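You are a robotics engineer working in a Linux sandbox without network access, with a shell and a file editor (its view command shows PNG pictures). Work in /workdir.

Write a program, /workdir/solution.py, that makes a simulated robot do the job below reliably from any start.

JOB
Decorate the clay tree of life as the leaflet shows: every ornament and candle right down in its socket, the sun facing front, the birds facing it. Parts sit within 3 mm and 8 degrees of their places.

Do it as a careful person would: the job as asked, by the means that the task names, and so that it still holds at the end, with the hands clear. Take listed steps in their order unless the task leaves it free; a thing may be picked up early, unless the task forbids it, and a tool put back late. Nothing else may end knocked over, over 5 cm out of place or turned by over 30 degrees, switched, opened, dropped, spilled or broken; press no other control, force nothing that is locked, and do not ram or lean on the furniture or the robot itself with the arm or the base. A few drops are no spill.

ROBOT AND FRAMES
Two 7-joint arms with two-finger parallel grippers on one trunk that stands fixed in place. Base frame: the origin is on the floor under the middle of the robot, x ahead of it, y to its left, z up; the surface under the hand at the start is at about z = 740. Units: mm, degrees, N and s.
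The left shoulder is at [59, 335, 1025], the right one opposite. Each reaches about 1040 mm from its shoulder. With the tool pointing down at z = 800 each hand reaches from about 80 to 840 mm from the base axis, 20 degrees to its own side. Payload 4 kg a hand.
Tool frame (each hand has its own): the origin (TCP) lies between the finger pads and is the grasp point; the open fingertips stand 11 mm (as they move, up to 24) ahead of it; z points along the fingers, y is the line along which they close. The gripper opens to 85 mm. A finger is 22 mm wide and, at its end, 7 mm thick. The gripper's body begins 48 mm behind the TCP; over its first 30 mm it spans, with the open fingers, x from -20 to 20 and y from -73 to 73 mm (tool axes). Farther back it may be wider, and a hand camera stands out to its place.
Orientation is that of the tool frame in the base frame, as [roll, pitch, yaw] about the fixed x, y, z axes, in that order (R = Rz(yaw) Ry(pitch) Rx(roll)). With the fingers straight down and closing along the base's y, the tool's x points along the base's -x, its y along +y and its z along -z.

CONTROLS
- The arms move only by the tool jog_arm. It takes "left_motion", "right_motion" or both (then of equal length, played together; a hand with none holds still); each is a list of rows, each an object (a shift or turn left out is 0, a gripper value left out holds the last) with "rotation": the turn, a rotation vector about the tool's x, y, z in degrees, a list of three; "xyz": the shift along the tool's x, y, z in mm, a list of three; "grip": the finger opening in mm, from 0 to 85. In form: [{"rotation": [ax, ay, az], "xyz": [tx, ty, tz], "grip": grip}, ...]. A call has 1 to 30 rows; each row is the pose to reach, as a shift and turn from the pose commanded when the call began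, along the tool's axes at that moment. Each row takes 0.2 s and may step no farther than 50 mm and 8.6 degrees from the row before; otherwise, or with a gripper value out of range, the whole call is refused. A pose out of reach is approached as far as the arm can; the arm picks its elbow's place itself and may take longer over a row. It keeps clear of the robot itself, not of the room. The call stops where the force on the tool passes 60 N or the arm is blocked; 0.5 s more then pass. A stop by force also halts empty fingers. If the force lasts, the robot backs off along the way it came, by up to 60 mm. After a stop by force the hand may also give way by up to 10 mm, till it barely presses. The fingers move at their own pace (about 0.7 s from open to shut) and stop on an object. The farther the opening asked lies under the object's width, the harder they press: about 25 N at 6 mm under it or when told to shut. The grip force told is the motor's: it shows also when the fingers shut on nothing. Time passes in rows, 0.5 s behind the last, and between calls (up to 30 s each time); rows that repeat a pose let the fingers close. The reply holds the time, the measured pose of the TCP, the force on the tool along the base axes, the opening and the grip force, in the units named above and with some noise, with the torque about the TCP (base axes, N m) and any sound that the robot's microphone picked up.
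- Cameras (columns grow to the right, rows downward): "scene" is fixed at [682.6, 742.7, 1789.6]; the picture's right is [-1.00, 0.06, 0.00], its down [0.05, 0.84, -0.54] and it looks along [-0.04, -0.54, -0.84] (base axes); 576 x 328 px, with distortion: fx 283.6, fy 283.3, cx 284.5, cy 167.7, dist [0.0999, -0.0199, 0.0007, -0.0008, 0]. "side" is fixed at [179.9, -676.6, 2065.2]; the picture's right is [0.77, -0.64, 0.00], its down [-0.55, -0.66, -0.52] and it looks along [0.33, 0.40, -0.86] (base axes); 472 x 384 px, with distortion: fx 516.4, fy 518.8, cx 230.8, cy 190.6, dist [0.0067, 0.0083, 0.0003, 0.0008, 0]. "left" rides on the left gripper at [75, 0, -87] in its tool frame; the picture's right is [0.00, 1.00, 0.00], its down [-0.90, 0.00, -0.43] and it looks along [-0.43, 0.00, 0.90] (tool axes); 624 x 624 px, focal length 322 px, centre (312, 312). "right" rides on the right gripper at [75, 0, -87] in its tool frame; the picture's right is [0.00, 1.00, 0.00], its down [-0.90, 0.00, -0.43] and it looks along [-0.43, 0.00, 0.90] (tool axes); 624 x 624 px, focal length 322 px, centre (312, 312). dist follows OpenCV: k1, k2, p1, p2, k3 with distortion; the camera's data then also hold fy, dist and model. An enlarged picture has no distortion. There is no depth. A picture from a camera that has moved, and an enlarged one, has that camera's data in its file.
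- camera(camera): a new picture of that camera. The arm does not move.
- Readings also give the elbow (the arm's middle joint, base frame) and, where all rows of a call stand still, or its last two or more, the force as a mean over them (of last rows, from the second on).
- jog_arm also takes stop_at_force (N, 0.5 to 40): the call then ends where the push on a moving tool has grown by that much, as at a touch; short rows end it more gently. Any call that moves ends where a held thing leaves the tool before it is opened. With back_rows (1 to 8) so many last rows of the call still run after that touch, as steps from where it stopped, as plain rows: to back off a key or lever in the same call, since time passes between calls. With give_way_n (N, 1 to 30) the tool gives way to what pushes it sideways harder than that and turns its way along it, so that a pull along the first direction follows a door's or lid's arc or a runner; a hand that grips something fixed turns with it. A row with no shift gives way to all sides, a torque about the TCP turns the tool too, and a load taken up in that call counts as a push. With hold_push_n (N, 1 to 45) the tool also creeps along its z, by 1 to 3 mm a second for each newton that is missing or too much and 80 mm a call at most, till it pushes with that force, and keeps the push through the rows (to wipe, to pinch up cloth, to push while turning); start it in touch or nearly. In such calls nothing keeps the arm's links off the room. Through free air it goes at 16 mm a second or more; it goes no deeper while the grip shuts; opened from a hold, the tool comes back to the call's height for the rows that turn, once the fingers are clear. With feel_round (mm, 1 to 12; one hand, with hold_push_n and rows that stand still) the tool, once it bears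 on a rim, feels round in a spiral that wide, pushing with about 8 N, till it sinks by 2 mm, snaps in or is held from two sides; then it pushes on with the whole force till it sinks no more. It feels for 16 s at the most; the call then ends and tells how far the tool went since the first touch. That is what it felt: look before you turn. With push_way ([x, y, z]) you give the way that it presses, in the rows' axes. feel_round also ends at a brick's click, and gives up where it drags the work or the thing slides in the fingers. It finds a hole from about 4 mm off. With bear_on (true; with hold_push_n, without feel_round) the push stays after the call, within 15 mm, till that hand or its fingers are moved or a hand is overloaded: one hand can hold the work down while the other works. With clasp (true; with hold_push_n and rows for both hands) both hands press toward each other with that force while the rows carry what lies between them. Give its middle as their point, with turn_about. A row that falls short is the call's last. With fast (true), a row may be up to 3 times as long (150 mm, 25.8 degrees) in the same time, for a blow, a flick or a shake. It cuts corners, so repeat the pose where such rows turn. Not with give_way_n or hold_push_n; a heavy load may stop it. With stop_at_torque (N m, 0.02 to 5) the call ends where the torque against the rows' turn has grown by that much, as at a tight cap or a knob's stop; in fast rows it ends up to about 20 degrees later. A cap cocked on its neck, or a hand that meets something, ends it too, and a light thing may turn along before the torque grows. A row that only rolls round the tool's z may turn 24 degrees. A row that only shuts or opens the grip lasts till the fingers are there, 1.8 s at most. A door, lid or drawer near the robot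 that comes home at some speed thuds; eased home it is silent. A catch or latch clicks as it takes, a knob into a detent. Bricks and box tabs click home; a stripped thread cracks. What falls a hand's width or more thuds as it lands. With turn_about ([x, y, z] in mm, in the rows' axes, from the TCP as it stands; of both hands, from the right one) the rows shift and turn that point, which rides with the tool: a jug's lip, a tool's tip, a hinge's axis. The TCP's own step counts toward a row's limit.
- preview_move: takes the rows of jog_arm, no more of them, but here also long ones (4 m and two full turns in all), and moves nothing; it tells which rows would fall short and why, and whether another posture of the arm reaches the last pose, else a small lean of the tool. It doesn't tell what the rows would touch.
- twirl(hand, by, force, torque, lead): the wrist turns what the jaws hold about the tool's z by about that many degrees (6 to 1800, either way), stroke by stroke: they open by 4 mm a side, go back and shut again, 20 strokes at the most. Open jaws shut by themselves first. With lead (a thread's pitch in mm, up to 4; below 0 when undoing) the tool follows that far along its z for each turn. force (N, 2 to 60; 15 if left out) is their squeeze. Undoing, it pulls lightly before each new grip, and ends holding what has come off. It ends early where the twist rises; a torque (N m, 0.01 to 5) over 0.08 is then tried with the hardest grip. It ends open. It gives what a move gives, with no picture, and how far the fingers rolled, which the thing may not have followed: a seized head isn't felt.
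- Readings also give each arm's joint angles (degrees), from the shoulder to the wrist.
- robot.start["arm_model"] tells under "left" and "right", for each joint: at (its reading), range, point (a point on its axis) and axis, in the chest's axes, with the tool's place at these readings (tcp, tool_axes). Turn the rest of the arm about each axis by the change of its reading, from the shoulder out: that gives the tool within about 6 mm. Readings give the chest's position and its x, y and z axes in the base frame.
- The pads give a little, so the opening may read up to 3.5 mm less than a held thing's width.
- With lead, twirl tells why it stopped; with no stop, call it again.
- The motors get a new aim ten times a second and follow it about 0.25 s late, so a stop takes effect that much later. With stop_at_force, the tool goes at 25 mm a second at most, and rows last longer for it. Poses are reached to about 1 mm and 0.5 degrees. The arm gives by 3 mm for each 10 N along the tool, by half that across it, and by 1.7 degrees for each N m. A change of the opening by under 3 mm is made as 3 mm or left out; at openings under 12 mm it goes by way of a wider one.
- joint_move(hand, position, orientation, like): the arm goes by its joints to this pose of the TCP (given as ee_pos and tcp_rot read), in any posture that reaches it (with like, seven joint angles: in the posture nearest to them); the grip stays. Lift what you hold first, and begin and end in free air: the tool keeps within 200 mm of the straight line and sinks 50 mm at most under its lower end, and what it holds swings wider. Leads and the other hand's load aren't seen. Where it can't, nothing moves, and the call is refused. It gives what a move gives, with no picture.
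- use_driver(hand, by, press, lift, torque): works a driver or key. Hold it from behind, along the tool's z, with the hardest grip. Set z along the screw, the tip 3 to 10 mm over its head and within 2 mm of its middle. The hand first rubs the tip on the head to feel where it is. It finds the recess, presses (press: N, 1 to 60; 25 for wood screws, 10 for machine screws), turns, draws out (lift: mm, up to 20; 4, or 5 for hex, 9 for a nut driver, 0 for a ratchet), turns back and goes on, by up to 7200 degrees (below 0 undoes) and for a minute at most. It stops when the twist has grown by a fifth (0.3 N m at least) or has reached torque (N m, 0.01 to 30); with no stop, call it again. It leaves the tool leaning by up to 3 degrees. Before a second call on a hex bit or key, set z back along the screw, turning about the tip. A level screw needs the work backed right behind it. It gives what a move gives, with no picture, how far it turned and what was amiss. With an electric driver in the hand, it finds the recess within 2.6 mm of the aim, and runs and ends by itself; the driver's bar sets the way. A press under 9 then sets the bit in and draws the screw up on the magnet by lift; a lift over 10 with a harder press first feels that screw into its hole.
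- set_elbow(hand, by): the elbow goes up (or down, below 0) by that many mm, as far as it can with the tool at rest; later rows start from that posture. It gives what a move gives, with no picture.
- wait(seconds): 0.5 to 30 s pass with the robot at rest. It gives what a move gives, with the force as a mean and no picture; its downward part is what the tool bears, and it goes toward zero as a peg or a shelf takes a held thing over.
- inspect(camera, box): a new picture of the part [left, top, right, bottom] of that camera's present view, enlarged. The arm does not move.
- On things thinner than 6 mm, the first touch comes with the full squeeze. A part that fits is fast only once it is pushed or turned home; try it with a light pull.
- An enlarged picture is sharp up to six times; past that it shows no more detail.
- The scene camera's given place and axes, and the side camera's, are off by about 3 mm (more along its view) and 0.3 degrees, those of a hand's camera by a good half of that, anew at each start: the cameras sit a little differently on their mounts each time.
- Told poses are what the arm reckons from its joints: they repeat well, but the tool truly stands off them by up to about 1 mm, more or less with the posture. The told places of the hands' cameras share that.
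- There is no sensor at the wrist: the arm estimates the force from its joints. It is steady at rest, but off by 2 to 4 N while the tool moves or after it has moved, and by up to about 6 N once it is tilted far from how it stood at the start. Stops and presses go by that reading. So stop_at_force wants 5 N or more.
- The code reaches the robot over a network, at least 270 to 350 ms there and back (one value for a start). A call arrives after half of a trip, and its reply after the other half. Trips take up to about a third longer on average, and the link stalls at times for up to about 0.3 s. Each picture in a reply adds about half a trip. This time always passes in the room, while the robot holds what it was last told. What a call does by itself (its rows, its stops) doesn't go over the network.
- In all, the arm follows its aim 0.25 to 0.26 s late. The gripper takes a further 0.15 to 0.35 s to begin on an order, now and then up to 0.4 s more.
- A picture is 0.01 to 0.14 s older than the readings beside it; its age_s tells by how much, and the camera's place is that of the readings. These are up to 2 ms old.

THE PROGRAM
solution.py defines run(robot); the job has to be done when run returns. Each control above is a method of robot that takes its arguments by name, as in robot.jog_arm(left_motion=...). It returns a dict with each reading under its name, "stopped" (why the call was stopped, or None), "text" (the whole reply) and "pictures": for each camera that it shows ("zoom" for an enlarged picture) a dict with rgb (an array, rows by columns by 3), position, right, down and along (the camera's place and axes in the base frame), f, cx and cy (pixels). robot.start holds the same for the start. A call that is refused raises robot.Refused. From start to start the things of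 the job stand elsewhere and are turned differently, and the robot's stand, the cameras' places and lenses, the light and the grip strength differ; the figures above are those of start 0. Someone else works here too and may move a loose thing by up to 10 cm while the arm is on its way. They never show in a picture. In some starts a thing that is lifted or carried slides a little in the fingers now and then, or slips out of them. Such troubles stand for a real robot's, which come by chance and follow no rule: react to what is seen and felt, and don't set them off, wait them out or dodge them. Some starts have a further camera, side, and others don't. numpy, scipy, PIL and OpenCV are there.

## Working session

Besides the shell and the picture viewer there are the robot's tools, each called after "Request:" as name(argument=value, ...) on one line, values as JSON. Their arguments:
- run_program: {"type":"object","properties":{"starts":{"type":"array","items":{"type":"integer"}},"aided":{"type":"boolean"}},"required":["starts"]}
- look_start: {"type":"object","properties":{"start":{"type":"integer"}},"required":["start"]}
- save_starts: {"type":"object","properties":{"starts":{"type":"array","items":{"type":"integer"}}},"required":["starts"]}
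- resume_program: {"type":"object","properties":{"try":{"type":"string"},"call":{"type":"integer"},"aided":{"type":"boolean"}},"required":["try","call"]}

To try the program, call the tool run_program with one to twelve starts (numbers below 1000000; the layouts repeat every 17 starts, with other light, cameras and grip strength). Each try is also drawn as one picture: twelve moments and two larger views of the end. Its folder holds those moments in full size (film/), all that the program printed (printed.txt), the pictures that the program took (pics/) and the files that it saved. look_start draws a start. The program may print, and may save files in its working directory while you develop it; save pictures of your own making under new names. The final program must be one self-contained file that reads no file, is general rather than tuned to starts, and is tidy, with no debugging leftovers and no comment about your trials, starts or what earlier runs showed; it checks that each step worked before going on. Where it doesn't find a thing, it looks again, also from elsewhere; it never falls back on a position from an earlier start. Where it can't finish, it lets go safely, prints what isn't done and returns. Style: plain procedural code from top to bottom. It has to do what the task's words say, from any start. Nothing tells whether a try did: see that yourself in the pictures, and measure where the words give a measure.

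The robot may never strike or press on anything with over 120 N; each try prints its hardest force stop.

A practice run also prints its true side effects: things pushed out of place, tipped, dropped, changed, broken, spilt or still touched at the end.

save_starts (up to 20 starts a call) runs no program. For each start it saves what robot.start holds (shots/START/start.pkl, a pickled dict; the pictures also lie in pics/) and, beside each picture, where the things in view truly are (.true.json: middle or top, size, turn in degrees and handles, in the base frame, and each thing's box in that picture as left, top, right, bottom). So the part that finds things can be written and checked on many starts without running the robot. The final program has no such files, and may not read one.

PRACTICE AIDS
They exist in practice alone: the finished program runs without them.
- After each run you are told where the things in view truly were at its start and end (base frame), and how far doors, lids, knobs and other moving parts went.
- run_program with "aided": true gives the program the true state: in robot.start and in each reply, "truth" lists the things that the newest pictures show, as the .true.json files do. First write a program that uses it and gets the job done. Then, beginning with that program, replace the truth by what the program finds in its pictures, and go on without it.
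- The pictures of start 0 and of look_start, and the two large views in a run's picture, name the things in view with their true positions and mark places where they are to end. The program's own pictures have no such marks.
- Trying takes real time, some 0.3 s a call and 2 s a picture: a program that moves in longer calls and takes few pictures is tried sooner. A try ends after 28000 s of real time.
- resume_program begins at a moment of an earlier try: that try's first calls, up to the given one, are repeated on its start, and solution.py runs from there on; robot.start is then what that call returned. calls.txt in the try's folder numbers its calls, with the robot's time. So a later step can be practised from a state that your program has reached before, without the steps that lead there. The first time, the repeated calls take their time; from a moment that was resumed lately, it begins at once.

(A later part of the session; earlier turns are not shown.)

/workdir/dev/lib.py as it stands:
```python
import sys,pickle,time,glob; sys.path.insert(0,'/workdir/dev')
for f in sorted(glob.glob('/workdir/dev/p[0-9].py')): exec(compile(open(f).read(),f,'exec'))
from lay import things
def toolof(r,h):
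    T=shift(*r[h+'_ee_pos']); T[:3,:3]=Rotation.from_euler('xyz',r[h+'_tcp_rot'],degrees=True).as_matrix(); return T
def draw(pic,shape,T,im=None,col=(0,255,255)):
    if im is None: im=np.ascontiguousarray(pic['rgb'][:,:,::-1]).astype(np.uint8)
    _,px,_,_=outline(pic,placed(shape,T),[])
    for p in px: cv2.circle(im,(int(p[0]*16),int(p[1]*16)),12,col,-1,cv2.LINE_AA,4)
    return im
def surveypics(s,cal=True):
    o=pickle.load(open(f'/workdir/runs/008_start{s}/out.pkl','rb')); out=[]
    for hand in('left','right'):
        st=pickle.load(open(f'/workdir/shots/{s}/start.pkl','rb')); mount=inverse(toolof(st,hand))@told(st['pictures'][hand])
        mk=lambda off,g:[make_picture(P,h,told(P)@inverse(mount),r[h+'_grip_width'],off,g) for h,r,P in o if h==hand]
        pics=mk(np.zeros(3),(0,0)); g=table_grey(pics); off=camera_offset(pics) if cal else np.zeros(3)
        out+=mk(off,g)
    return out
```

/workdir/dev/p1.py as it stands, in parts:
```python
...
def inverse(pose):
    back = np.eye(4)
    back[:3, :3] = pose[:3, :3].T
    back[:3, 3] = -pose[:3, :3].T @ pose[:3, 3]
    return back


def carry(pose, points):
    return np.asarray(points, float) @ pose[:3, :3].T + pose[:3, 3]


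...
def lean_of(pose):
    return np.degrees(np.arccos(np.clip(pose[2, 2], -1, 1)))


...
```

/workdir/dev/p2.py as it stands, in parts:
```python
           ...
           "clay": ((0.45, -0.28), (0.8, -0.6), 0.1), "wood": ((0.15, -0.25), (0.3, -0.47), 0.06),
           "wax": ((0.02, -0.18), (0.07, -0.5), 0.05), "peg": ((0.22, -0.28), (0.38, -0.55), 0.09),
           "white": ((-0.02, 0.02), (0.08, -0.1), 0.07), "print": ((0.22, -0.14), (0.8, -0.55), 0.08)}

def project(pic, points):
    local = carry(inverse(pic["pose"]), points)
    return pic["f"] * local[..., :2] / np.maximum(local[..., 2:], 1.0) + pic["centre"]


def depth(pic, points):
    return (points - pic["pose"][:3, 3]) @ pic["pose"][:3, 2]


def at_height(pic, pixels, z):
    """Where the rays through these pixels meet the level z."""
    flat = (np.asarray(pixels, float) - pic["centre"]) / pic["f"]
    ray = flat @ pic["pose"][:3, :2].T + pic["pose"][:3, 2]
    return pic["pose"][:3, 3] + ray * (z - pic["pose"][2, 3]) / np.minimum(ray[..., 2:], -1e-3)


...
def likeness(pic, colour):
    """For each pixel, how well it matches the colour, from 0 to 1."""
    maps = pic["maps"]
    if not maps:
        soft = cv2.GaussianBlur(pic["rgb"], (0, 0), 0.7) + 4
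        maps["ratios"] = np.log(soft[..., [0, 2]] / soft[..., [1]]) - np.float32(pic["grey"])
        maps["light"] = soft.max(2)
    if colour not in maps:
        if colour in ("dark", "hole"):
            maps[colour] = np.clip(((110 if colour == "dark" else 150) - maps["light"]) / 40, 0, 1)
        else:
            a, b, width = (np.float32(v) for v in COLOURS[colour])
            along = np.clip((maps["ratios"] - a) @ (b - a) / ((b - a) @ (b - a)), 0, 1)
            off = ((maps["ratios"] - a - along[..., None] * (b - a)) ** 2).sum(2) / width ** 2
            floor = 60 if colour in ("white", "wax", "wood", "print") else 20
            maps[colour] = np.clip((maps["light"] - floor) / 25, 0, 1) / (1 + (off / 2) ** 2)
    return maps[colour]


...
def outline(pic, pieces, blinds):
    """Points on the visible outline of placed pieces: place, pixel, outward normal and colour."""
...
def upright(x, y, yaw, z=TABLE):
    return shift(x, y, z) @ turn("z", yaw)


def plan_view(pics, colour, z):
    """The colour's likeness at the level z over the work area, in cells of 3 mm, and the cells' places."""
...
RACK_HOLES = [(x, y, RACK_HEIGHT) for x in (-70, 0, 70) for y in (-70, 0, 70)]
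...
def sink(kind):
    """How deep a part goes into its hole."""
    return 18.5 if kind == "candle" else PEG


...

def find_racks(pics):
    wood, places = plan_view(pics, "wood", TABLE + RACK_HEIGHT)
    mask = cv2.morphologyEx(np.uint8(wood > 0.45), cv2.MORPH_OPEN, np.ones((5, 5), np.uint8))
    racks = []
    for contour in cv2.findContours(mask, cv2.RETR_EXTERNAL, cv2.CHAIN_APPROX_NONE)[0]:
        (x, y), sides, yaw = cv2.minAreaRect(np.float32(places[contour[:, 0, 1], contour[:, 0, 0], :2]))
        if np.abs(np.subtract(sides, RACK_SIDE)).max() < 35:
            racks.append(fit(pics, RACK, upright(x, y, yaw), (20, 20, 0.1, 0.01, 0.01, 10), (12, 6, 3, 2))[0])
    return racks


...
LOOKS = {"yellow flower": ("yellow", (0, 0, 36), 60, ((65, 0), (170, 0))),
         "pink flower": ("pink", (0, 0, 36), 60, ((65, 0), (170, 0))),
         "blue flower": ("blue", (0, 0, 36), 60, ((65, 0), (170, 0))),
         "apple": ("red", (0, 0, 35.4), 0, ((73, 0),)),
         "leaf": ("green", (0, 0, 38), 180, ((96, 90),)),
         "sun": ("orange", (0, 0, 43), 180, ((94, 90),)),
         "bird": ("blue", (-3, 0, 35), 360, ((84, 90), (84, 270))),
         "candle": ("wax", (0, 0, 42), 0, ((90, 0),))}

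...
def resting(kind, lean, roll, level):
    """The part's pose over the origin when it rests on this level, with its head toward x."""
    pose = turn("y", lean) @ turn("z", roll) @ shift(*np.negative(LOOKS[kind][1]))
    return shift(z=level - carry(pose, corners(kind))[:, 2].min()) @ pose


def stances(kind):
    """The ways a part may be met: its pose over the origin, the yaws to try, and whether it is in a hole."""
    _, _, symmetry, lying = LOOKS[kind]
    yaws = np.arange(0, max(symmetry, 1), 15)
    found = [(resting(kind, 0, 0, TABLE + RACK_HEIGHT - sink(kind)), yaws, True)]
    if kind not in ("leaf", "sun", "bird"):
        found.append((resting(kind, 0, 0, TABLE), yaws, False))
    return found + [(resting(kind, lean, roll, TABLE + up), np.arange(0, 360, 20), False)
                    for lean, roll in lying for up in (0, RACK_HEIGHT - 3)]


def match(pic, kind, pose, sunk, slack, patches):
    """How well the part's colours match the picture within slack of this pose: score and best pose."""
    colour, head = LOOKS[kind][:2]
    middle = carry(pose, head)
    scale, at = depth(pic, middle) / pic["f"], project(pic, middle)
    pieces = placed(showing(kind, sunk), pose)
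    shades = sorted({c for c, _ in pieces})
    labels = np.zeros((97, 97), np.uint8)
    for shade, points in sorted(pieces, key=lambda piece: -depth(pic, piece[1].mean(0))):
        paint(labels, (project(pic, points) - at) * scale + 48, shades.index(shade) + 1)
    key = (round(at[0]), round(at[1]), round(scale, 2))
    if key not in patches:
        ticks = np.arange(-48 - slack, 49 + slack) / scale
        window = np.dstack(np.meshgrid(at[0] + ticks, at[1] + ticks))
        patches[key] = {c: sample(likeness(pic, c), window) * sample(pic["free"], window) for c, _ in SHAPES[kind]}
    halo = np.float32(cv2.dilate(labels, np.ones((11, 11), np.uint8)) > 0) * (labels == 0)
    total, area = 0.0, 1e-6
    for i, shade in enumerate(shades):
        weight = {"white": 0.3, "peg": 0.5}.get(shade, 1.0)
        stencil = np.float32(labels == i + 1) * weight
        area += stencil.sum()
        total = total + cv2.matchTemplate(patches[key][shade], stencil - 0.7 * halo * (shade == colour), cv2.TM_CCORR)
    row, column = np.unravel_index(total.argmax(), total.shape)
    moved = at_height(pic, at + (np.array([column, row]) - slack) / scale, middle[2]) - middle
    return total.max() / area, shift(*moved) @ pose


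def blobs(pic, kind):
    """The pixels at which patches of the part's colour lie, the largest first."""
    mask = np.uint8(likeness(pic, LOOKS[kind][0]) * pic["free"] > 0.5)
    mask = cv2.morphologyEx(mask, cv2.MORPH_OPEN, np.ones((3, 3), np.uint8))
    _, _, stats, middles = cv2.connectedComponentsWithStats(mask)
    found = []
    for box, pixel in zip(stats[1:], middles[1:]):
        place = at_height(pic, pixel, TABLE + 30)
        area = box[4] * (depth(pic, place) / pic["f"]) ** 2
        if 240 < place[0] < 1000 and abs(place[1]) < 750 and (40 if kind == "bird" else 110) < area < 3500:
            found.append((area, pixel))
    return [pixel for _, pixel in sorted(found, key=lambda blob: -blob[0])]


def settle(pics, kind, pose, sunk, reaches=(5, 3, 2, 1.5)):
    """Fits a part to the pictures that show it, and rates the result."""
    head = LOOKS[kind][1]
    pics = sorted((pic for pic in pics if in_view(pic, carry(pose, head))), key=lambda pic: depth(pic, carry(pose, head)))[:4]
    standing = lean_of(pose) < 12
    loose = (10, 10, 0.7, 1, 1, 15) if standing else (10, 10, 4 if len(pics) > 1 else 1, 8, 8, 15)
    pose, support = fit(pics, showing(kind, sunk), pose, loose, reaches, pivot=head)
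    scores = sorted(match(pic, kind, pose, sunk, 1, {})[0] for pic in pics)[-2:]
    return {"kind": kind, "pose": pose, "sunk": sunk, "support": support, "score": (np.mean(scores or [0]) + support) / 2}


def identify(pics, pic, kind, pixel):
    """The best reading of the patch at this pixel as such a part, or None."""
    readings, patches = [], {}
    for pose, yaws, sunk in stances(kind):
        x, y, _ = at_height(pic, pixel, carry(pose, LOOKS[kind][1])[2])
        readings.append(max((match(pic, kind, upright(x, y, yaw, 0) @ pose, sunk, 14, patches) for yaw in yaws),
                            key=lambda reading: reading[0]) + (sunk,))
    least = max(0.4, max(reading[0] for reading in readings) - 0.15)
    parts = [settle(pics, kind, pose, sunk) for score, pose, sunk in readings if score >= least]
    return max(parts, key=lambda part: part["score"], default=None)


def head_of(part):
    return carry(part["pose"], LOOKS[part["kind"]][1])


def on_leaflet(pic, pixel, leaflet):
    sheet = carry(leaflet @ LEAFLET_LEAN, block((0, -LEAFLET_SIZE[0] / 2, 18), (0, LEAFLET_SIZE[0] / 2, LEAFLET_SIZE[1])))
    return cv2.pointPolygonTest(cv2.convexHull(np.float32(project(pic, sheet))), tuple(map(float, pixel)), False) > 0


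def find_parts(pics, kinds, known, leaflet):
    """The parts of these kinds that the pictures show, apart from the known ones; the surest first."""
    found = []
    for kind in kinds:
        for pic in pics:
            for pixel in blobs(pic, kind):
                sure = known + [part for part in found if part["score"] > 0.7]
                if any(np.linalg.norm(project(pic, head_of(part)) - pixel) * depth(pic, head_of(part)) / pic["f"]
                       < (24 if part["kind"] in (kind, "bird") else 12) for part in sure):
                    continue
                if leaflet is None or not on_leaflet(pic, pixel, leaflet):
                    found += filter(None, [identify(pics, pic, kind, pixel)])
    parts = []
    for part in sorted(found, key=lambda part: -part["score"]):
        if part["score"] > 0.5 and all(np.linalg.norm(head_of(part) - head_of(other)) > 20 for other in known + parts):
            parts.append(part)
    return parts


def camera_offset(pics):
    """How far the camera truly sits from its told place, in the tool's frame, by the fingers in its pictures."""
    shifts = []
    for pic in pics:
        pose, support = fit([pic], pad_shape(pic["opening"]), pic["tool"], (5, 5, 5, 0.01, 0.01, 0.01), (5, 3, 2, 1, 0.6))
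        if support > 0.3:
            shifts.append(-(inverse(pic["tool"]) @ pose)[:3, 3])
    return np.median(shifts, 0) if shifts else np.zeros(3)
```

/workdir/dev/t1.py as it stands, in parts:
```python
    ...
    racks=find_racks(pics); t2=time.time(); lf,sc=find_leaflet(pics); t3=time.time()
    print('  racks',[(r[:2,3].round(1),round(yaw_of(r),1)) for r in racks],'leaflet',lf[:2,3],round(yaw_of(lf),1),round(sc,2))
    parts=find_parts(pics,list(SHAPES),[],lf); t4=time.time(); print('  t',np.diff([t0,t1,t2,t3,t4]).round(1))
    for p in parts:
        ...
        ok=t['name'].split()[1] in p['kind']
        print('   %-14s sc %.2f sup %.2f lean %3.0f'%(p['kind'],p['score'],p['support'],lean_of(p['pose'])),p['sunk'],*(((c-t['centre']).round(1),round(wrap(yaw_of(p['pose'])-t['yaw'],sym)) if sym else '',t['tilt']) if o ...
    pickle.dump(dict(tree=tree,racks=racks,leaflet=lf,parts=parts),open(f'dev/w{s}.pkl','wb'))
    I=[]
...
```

```bash
cd /workdir; python3 - <<'E'
import re
p=open('dev/p2.py').read()
p=p.replace('''"wax": ((0.02, -0.18), (0.07, -0.5), 0.05), "peg": ((0.22, -0.28), (0.38, -0.55), 0.09),''',
'''"wax": ((0.03, -0.16), (0.21, -0.4), 0.035), "pale wax": ((0.04, -0.18), (0.09, -0.25), 0.03),
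           "peg": ((0.22, -0.28), (0.38, -0.55), 0.09),''')
p=p.replace('("white", "wax", "wood", "print")','("white", "wax", "pale wax", "wood", "print")')
p=p.replace('"candle": ("wax", (0, 0, 42), 0,','"candle": ("pale wax", (0, 0, 50), 0,')
p=p.replace("0.7 * halo * (shade == colour)","0.7 * halo * (shade in colour)")
a=p.index('def stances'); b=p.index('def match')
p=p[:a]+'''def stances(kind):
    """The ways a part may be met: its pose over the origin, the yaws to try, and what bears it."""
    _, _, symmetry, lying = LOOKS[kind]
    yaws = np.arange(0, max(symmetry, 1), 15)
    found = [(resting(kind, 0, 0, TABLE + RACK_HEIGHT - sink(kind)), yaws, "hole")]
    for bearer, level in (("table", TABLE), ("rack", TABLE + RACK_HEIGHT)):
        found += [(resting(kind, 0, 0, level), yaws, bearer)]
        found += [(resting(kind, lean, roll, level), np.arange(0, 360, 20), bearer) for lean, roll in lying]
    return found


def bearers(racks, point):
    """What may bear a part whose head is over this point."""
    for rack in racks:
        local = carry(inverse(rack), point)[:2]
        if np.linalg.norm(np.array(RACK_HOLES)[:, :2] - local, axis=1).min() < 9:
            return ("hole", "rack")
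        if np.abs(local).max() < RACK_SIDE / 2 + 5:
            return ("rack",) if np.abs(local).max() < RACK_SIDE / 2 - 5 else ("rack", "table")
    return ("table",)


'''+p[b:]
p=p.replace('''(40 if kind == "bird" else 110)''','''(40 if kind in ("bird", "candle") else 110)''')
p=p.replace("loose = (10, 10, 0.7, 1, 1, 15) if standing","loose = (10, 10, 0.2, 0.5, 0.5, 15) if standing")
a=p.index('def identify'); b=p.index('def head_of')
p=p[:a]+'''def identify(pics, pic, kind, pixel, racks):
    """The best reading of the patch at this pixel as such a part, or None."""
    readings, patches, head = [], {}, LOOKS[kind][1]
    for pose, yaws, bearer in stances(kind):
        x, y, _ = at_height(pic, pixel, carry(pose, head)[2])
        score, pose = max((match(pic, kind, upright(x, y, yaw, 0) @ pose, bearer == "hole", 14, patches) for yaw in yaws),
                          key=lambda reading: reading[0])
        if bearer in bearers(racks, carry(pose, head)):
            readings.append((score, pose, bearer == "hole"))
    least = max([0.35] + [score - 0.15 for score, _, _ in readings])
    parts = [settle(pics, kind, pose, sunk) for score, pose, sunk in readings if score >= least]
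    return max(parts, key=lambda part: part["score"] + 0.05 * part["sunk"], default=None)


'''+p[b:]
a=p.index('def find_parts'); b=p.index('def camera_offset')
p=p[:a]+'''def find_parts(pics, kinds, tree, racks, leaflet):
    """The loose parts of these kinds that the pictures show, the surest first."""
    found = []
    sockets = [(carry(tree, np.add(mouth, (0, 0, up))), 22) for _, mouth, _ in SOCKETS for up in (-10, 22)]
    for kind in kinds:
        for pic in pics:
            for pixel in blobs(pic, kind):
                taken = sockets + [(head_of(part), 24 if part["kind"] in (kind, "bird") else 12)
                                   for part in found if part["score"] > 0.7]
                if any(np.linalg.norm(project(pic, point) - pixel) * depth(pic, point) / pic["f"] < radius
                       for point, radius in taken) or (leaflet is not None and on_leaflet(pic, pixel, leaflet)):
                    continue
                found += filter(None, [identify(pics, pic, kind, pixel, racks)])
    parts = []
    for part in sorted(found, key=lambda part: -part["score"]):
        if part["score"] > 0.5 and all(np.linalg.norm(head_of(part) - head_of(other)) > 20 for other in parts):
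            parts.append(part)
    return parts


'''+p[b:]
open('dev/p2.py','w').write(p)
t=open('dev/t1.py').read().replace("find_parts(pics,list(SHAPES),[],lf)","find_parts(pics,list(SHAPES),tree,racks,lf)")
t=t.replace("        print('   %-14s","        if not ok or p['score']<.7 or np.abs(c-t['centre']).max()>1.6 or t['tilt']: print('   %-14s").replace("print('  t',","print(len(parts),'  t',")
open('dev/t1.py','w').write(t)
E
python3 dev/t1.py 1 3 5 7 9 13
```

```text
1 tree [-0.3  0.3 -0.1] -0.1 0.89
  racks [(array([637.5, 443.7]), np.float64(87.0)), (array([ 618.6, -182.9]), np.float64(82.4))] leaflet [ 855. -227.] 3.0 0.9
23   t [ 0.8  0.1  0.6 11. ]
   apple          sc 0.91 sup 0.99 lean   0 False [-1.   1.8 -0. ]  0
   yellow flower  sc 0.91 sup 0.99 lean  42 False [ 17.6  -0.8 -13.4] 3 0
   blue flower    sc 0.89 sup 0.97 lean   0 False [-2.2  1.3  0.6] 0 0
   candle         sc 0.80 sup 0.97 lean   0 True [ 688. -192.  766.]
   candle         sc 0.74 sup 0.99 lean   0 True [712. 507. 766.]
   candle         sc 0.65 sup 0.80 lean  92 False [ 796. -637.  741.]
   candle         sc 0.64 sup 0.77 lean  89 False [ 790. -684.  745.]
   candle         sc 0.63 sup 0.83 lean  81 False [ 796. -728.  741.]
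   candle         sc 0.57 sup 0.68 lean  90 False [ 792. -659.  745.]
   candle         sc 0.53 sup 0.58 lean  86 False [ 908. -489.  744.]
   candle         sc 0.50 sup 0.55 lean  85 False [ 940. -489.  744.]
3 tree [0.3 0.2 1.2] 0.1 0.98
  racks [(array([665. , 302.3]), np.float64(88.8)), (array([ 662.7, -350.1]), np.float64(-0.1))] leaflet [ 909. -373.] -8.0 0.56
19   t [ 0.7  0.1  0.5 16.7]
   apple          sc 0.86 sup 0.90 lean  72 False [ 0.5  0.8 -0.5]  73
   candle         sc 0.76 sup 0.99 lean   0 True [ 735. -350.  766.]
   candle         sc 0.74 sup 0.95 lean   0 True [738. 369. 766.]
   bird           sc 0.70 sup 0.78 lean   0 True [ 0.4 -0.7 -0.2] -1 0
   candle         sc 0.68 sup 0.82 lean  90 False [ 847. -755.  742.]
   candle         sc 0.64 sup 0.76 lean  90 False [ 846. -773.  742.]
5 tree [-0.1  0.   0.2] 0.1 0.92
  racks [(array([678.3, 438.5]), np.float64(9.0)), (array([ 562.4, -186.4]), np.float64(65.1))] leaflet [ 874. -235.] -1.5 0.82
21   t [ 0.8  0.1  0.5 11.6]
   blue flower    sc 0.92 sup 1.00 lean   0 False [-1.7  0.7  0.6] -1 0
   pink flower    sc 0.88 sup 0.95 lean  63 False [ 1.4  1.5 -1.4] 16 65
   candle         sc 0.80 sup 0.97 lean   0 True [ 624. -216.  766.]
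   candle         sc 0.76 sup 0.97 lean   0 True [740. 517. 766.]
   bird           sc 0.71 sup 0.82 lean   0 True [-0.4 -1.7 -0.3] -1 0
   candle         sc 0.67 sup 0.85 lean  87 False [ 792. -657.  744.]
   candle         sc 0.67 sup 0.83 lean  88 False [ 790. -684.  743.]
   candle         sc 0.56 sup 0.59 lean  95 False [ 791. -637.  745.]
   candle         sc 0.52 sup 0.65 lean  96 False [ 919. -491.  746.]
7 tree [ 0.1 -0.4  0.4] -0.1 0.93
  racks [(array([614.7, 249.1]), np.float64(90.0)), (array([ 667.2, -375. ]), np.float64(83.0))] leaflet [ 832. -417.] 8.0 0.72
19   t [ 0.8  0.1  0.6 14.4]
   pink flower    sc 0.91 sup 0.96 lean   0 False [ 1.8 -0.4  0.5] -1 0
   blue flower    sc 0.91 sup 0.97 lean   0 False [-2.  -0.4  0.5] 0 0
   apple          sc 0.89 sup 0.99 lean   0 False [ 1.9 -1.3  0. ]  0
   yellow flower  sc 0.88 sup 0.96 lean   0 False [-2.  -1.3  0.5] 0 0
   candle         sc 0.79 sup 0.97 lean   0 True [ 738. -384.  766.]
   apple          sc 0.77 sup 0.80 lean  69 False [-2.5 -1.   0.4]  73
   bird           sc 0.74 sup 0.82 lean   0 True [-0.9 -2.3 -0.2] 0 0
   candle         sc 0.72 sup 0.93 lean   0 True [686. 317. 766.]
   candle         sc 0.59 sup 0.78 lean  85 False [ 868. -767.  743.]
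   candle         sc 0.51 sup 0.59 lean  99 False [ 685. -688.  752.]
9 tree [-0.2 -1.   0.3] -0.1 0.75
  racks [(array([601.1, 451.1]), np.float64(80.7)), (array([ 578.3, -206.2]), np.float64(37.1))] leaflet [ 744. -214.] -0.5 0.95
23   t [ 0.8  0.1  0.6 12.1]
   apple          sc 0.94 sup 1.00 lean   0 False [ 0.7  2.2 -0. ]  0
   blue flower    sc 0.80 sup 0.80 lean  59 False [ 3.   1.2 -0.6] 9 65
   candle         sc 0.76 sup 0.96 lean   0 True [682. 506. 766.]
   bird           sc 0.72 sup 0.83 lean   0 True [-0.3 -2.3 -0.2] 0 0
   leaf           sc 0.71 sup 0.86 lean   1 True [1.6 2.6 0.3] 24 0
   bird           sc 0.71 sup 0.77 lean   0 True [ 1.9  0.9 -0.2] 0 0
   leaf           sc 0.71 sup 0.78 lean   0 True [0.7 2.7 0.6] -1 0
   blue flower    sc 0.67 sup 0.56 lean  52 False [ -61.9 -475.5   -2.5] 24 65
   candle         sc 0.66 sup 0.79 lean   0 True [ 635. -163.  766.]
   candle         sc 0.61 sup 0.83 lean  86 False [ 737. -565.  744.]
   candle         sc 0.61 sup 0.72 lean  79 False [ 696. -661.  746.]
   candle         sc 0.58 sup 0.67 lean 100 False [ 692. -635.  750.]
   candle         sc 0.55 sup 0.63 lean  96 False [ 694. -666.  747.]
   candle         sc 0.51 sup 0.66 lean 100 False [ 966. -627.  752.]
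13 tree [ 0.2 -0.2  0.3] -0.3 0.88
  racks [(array([556.3, 430.3]), np.float64(-0.8)), (array([ 576.8, -187.2]), np.float64(88.5))] leaflet [ 799. -176.] 11.0 0.87
23   t [ 0.8  0.1  0.6 15.2]
   pink flower    sc 0.86 sup 0.90 lean   0 False [-1.7  0.5  0.5] 0 0
   candle         sc 0.75 sup 0.99 lean   0 True [625. 497. 766.]
   candle         sc 0.75 sup 0.88 lean   0 True [ 644. -189.  766.]
   bird           sc 0.67 sup 0.70 lean   0 True [-0.7 -1.2 -0.2] 0 0
   blue flower    sc 0.65 sup 0.53 lean  57 False [  43.8 -413.8  -11.8] -4 0
   candle         sc 0.60 sup 0.73 lean  90 False [ 746. -685.  740.]
   candle         sc 0.57 sup 0.65 lean  98 False [ 737. -638.  748.]
   candle         sc 0.56 sup 0.63 lean  81 False [ 745. -670.  740.]
   candle         sc 0.53 sup 0.57 lean  89 False [ 890. -491.  743.]
   candle         sc 0.51 sup 0.83 lean  88 False [1042.  334.  747.]
```

```bash
cd /workdir; python3 - <<'E'
p=open('dev/p2.py').read()
p=p.replace('''"white": ((-0.02, 0.02), (0.08, -0.1), 0.07),''','''"grey": ((-0.02, 0.02), (0.02, -0.02), 0.035),
           "white": ((-0.02, 0.02), (0.08, -0.1), 0.07),''')
p=p.replace('''def find_racks(pics):''','''def find_table(pics):
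    """The outline of the grey top on which the work stands."""
    grey, places = plan_view(pics, "grey", TABLE)
    mask = cv2.morphologyEx(np.uint8(grey > 0.5), cv2.MORPH_OPEN, np.ones((7, 7), np.uint8))
    _, labels, stats, _ = cv2.connectedComponentsWithStats(mask)
    large = np.flatnonzero(stats[1:, 4] > 0.2 * stats[1:, 4].max()) + 1
    return cv2.convexHull(np.float32(places[np.isin(labels, large)][:, :2]))


def on_table(table, point):
    """How far the point is inside the table's outline."""
    return cv2.pointPolygonTest(table, (float(point[0]), float(point[1])), True)


def find_racks(pics):''')
p=p.replace("if 240 < place[0] < 1000 and abs(place[1]) < 750 and (40","if on_table(table, place) > -25 and (40").replace("def blobs(pic, kind):","def blobs(pic, kind, table):")
p=p.replace("def find_parts(pics, kinds, tree, racks, leaflet):","def find_parts(world, pics, kinds):").replace("    found = []\n    sockets = [","    tree, table, racks, leaflet = (world[name] for name in (\"tree\", \"table\", \"racks\", \"leaflet\"))\n    found = []\n    sockets = [").replace("blobs(pic, kind):\n                taken","blobs(pic, kind, table):\n                taken")
p=p.replace('''        if part["score"] > 0.5 and all(np.linalg.norm(head_of(part) - head_of(other)) > 20 for other in parts):''','''        if (part["score"] > 0.5 and on_table(table, head_of(part)) > 3
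                and all(np.linalg.norm(head_of(part) - head_of(other)) > 20 for other in parts)):''')
p=p.replace("(10, 10, 4 if len(pics) > 1 else 1, 8, 8, 15)","(10, 10, 2 if len(pics) > 1 else 0.5, 3, 3, 15)")
p=p.replace('''part["score"] + 0.05 * part["sunk"]''','''part["score"] + 0.03 * (part["sunk"] + (lean_of(part["pose"]) < 12))''')
open('dev/p2.py','w').write(p)
t=open('dev/t1.py').read().replace("parts=find_parts(pics,list(SHAPES),tree,racks,lf)","tb=find_table(pics); print(cv2.approxPolyDP(tb,25,True)[:,0].tolist()); parts=find_parts(dict(tree=tree,racks=racks,leaflet=lf,table=tb),pics,list(SHAPES))").replace("dict(tree=tree,racks=racks,leaflet=lf,parts","dict(table=tb,tree=tree,racks=racks,leaflet=lf,parts").replace(">1.6",">3").replace("    print('  racks'","    0 and print('  racks'").replace("p['score']<.7","p['score']<.65")
open('dev/t1.py','w').write(t)
E
python3 dev/t1.py 1 3 5 7 9 13
```

```text
1 tree [-0.3  0.3 -0.1] -0.1 0.89
[[951.0, 720.0], [396.0, 714.0], [393.0, -468.0], [1017.0, -468.0], [1017.0, 678.0]]
17   t [ 0.9  0.1  0.6 10.4]
   candle         sc 0.80 sup 0.97 lean   0 True [ 688. -192.  766.]
   candle         sc 0.74 sup 0.99 lean   0 True [712. 507. 766.]
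3 tree [0.3 0.2 1.2] 0.1 0.98
[[1017.0, 573.0], [444.0, 573.0], [444.0, -621.0], [1017.0, -630.0]]
17   t [ 0.6  0.1  0.5 16.1]
   apple          sc 0.86 sup 0.91 lean  72 False [ 0.5  0.8 -0.5]  73
   candle         sc 0.76 sup 0.99 lean   0 True [ 735. -350.  766.]
   candle         sc 0.74 sup 0.95 lean   0 True [738. 369. 766.]
5 tree [-0.1  0.   0.2] 0.1 0.92
[[960.0, 720.0], [393.0, 711.0], [396.0, -471.0], [1017.0, -471.0], [1017.0, 678.0]]
17   t [ 0.9  0.1  0.6 10.6]
   pink flower    sc 0.80 sup 0.83 lean  63 False [ 2.6  0.9 -0.6] 28 65
   candle         sc 0.80 sup 0.97 lean   0 True [ 624. -216.  766.]
   candle         sc 0.76 sup 0.97 lean   0 True [740. 517. 766.]
7 tree [ 0.1 -0.4  0.4] -0.1 0.93
[[1017.0, 519.0], [396.0, 522.0], [393.0, -672.0], [1017.0, -678.0]]
17   t [ 0.8  0.1  0.6 14.1]
   candle         sc 0.79 sup 0.97 lean   0 True [ 738. -384.  766.]
   apple          sc 0.77 sup 0.80 lean  72 False [-2.8 -0.9  1. ]  73
   candle         sc 0.72 sup 0.93 lean   0 True [686. 317. 766.]
9 tree [-0.2 -1.   0.3] -0.1 0.75
[[987.0, -468.0], [1017.0, -135.0], [957.0, 717.0], [408.0, 720.0], [297.0, 633.0], [258.0, 501.0], [297.0, -471.0]]
17   t [0.8 0.1 0.5 9.9]
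   candle         sc 0.76 sup 0.96 lean   0 True [682. 506. 766.]
   blue flower    sc 0.72 sup 0.68 lean  60 False [ 5.3 -0.8 -0.4] 23 65
   candle         sc 0.66 sup 0.79 lean   0 True [ 635. -163.  766.]
13 tree [ 0.2 -0.2  0.3] -0.3 0.88
[[963.0, 723.0], [423.0, 720.0], [345.0, 675.0], [345.0, -471.0], [1017.0, -468.0], [1017.0, 678.0]]
17   t [ 0.7  0.1  0.5 14.9]
   candle         sc 0.75 sup 0.99 lean   0 True [625. 497. 766.]
   candle         sc 0.75 sup 0.88 lean   0 True [ 644. -189.  766.]
```

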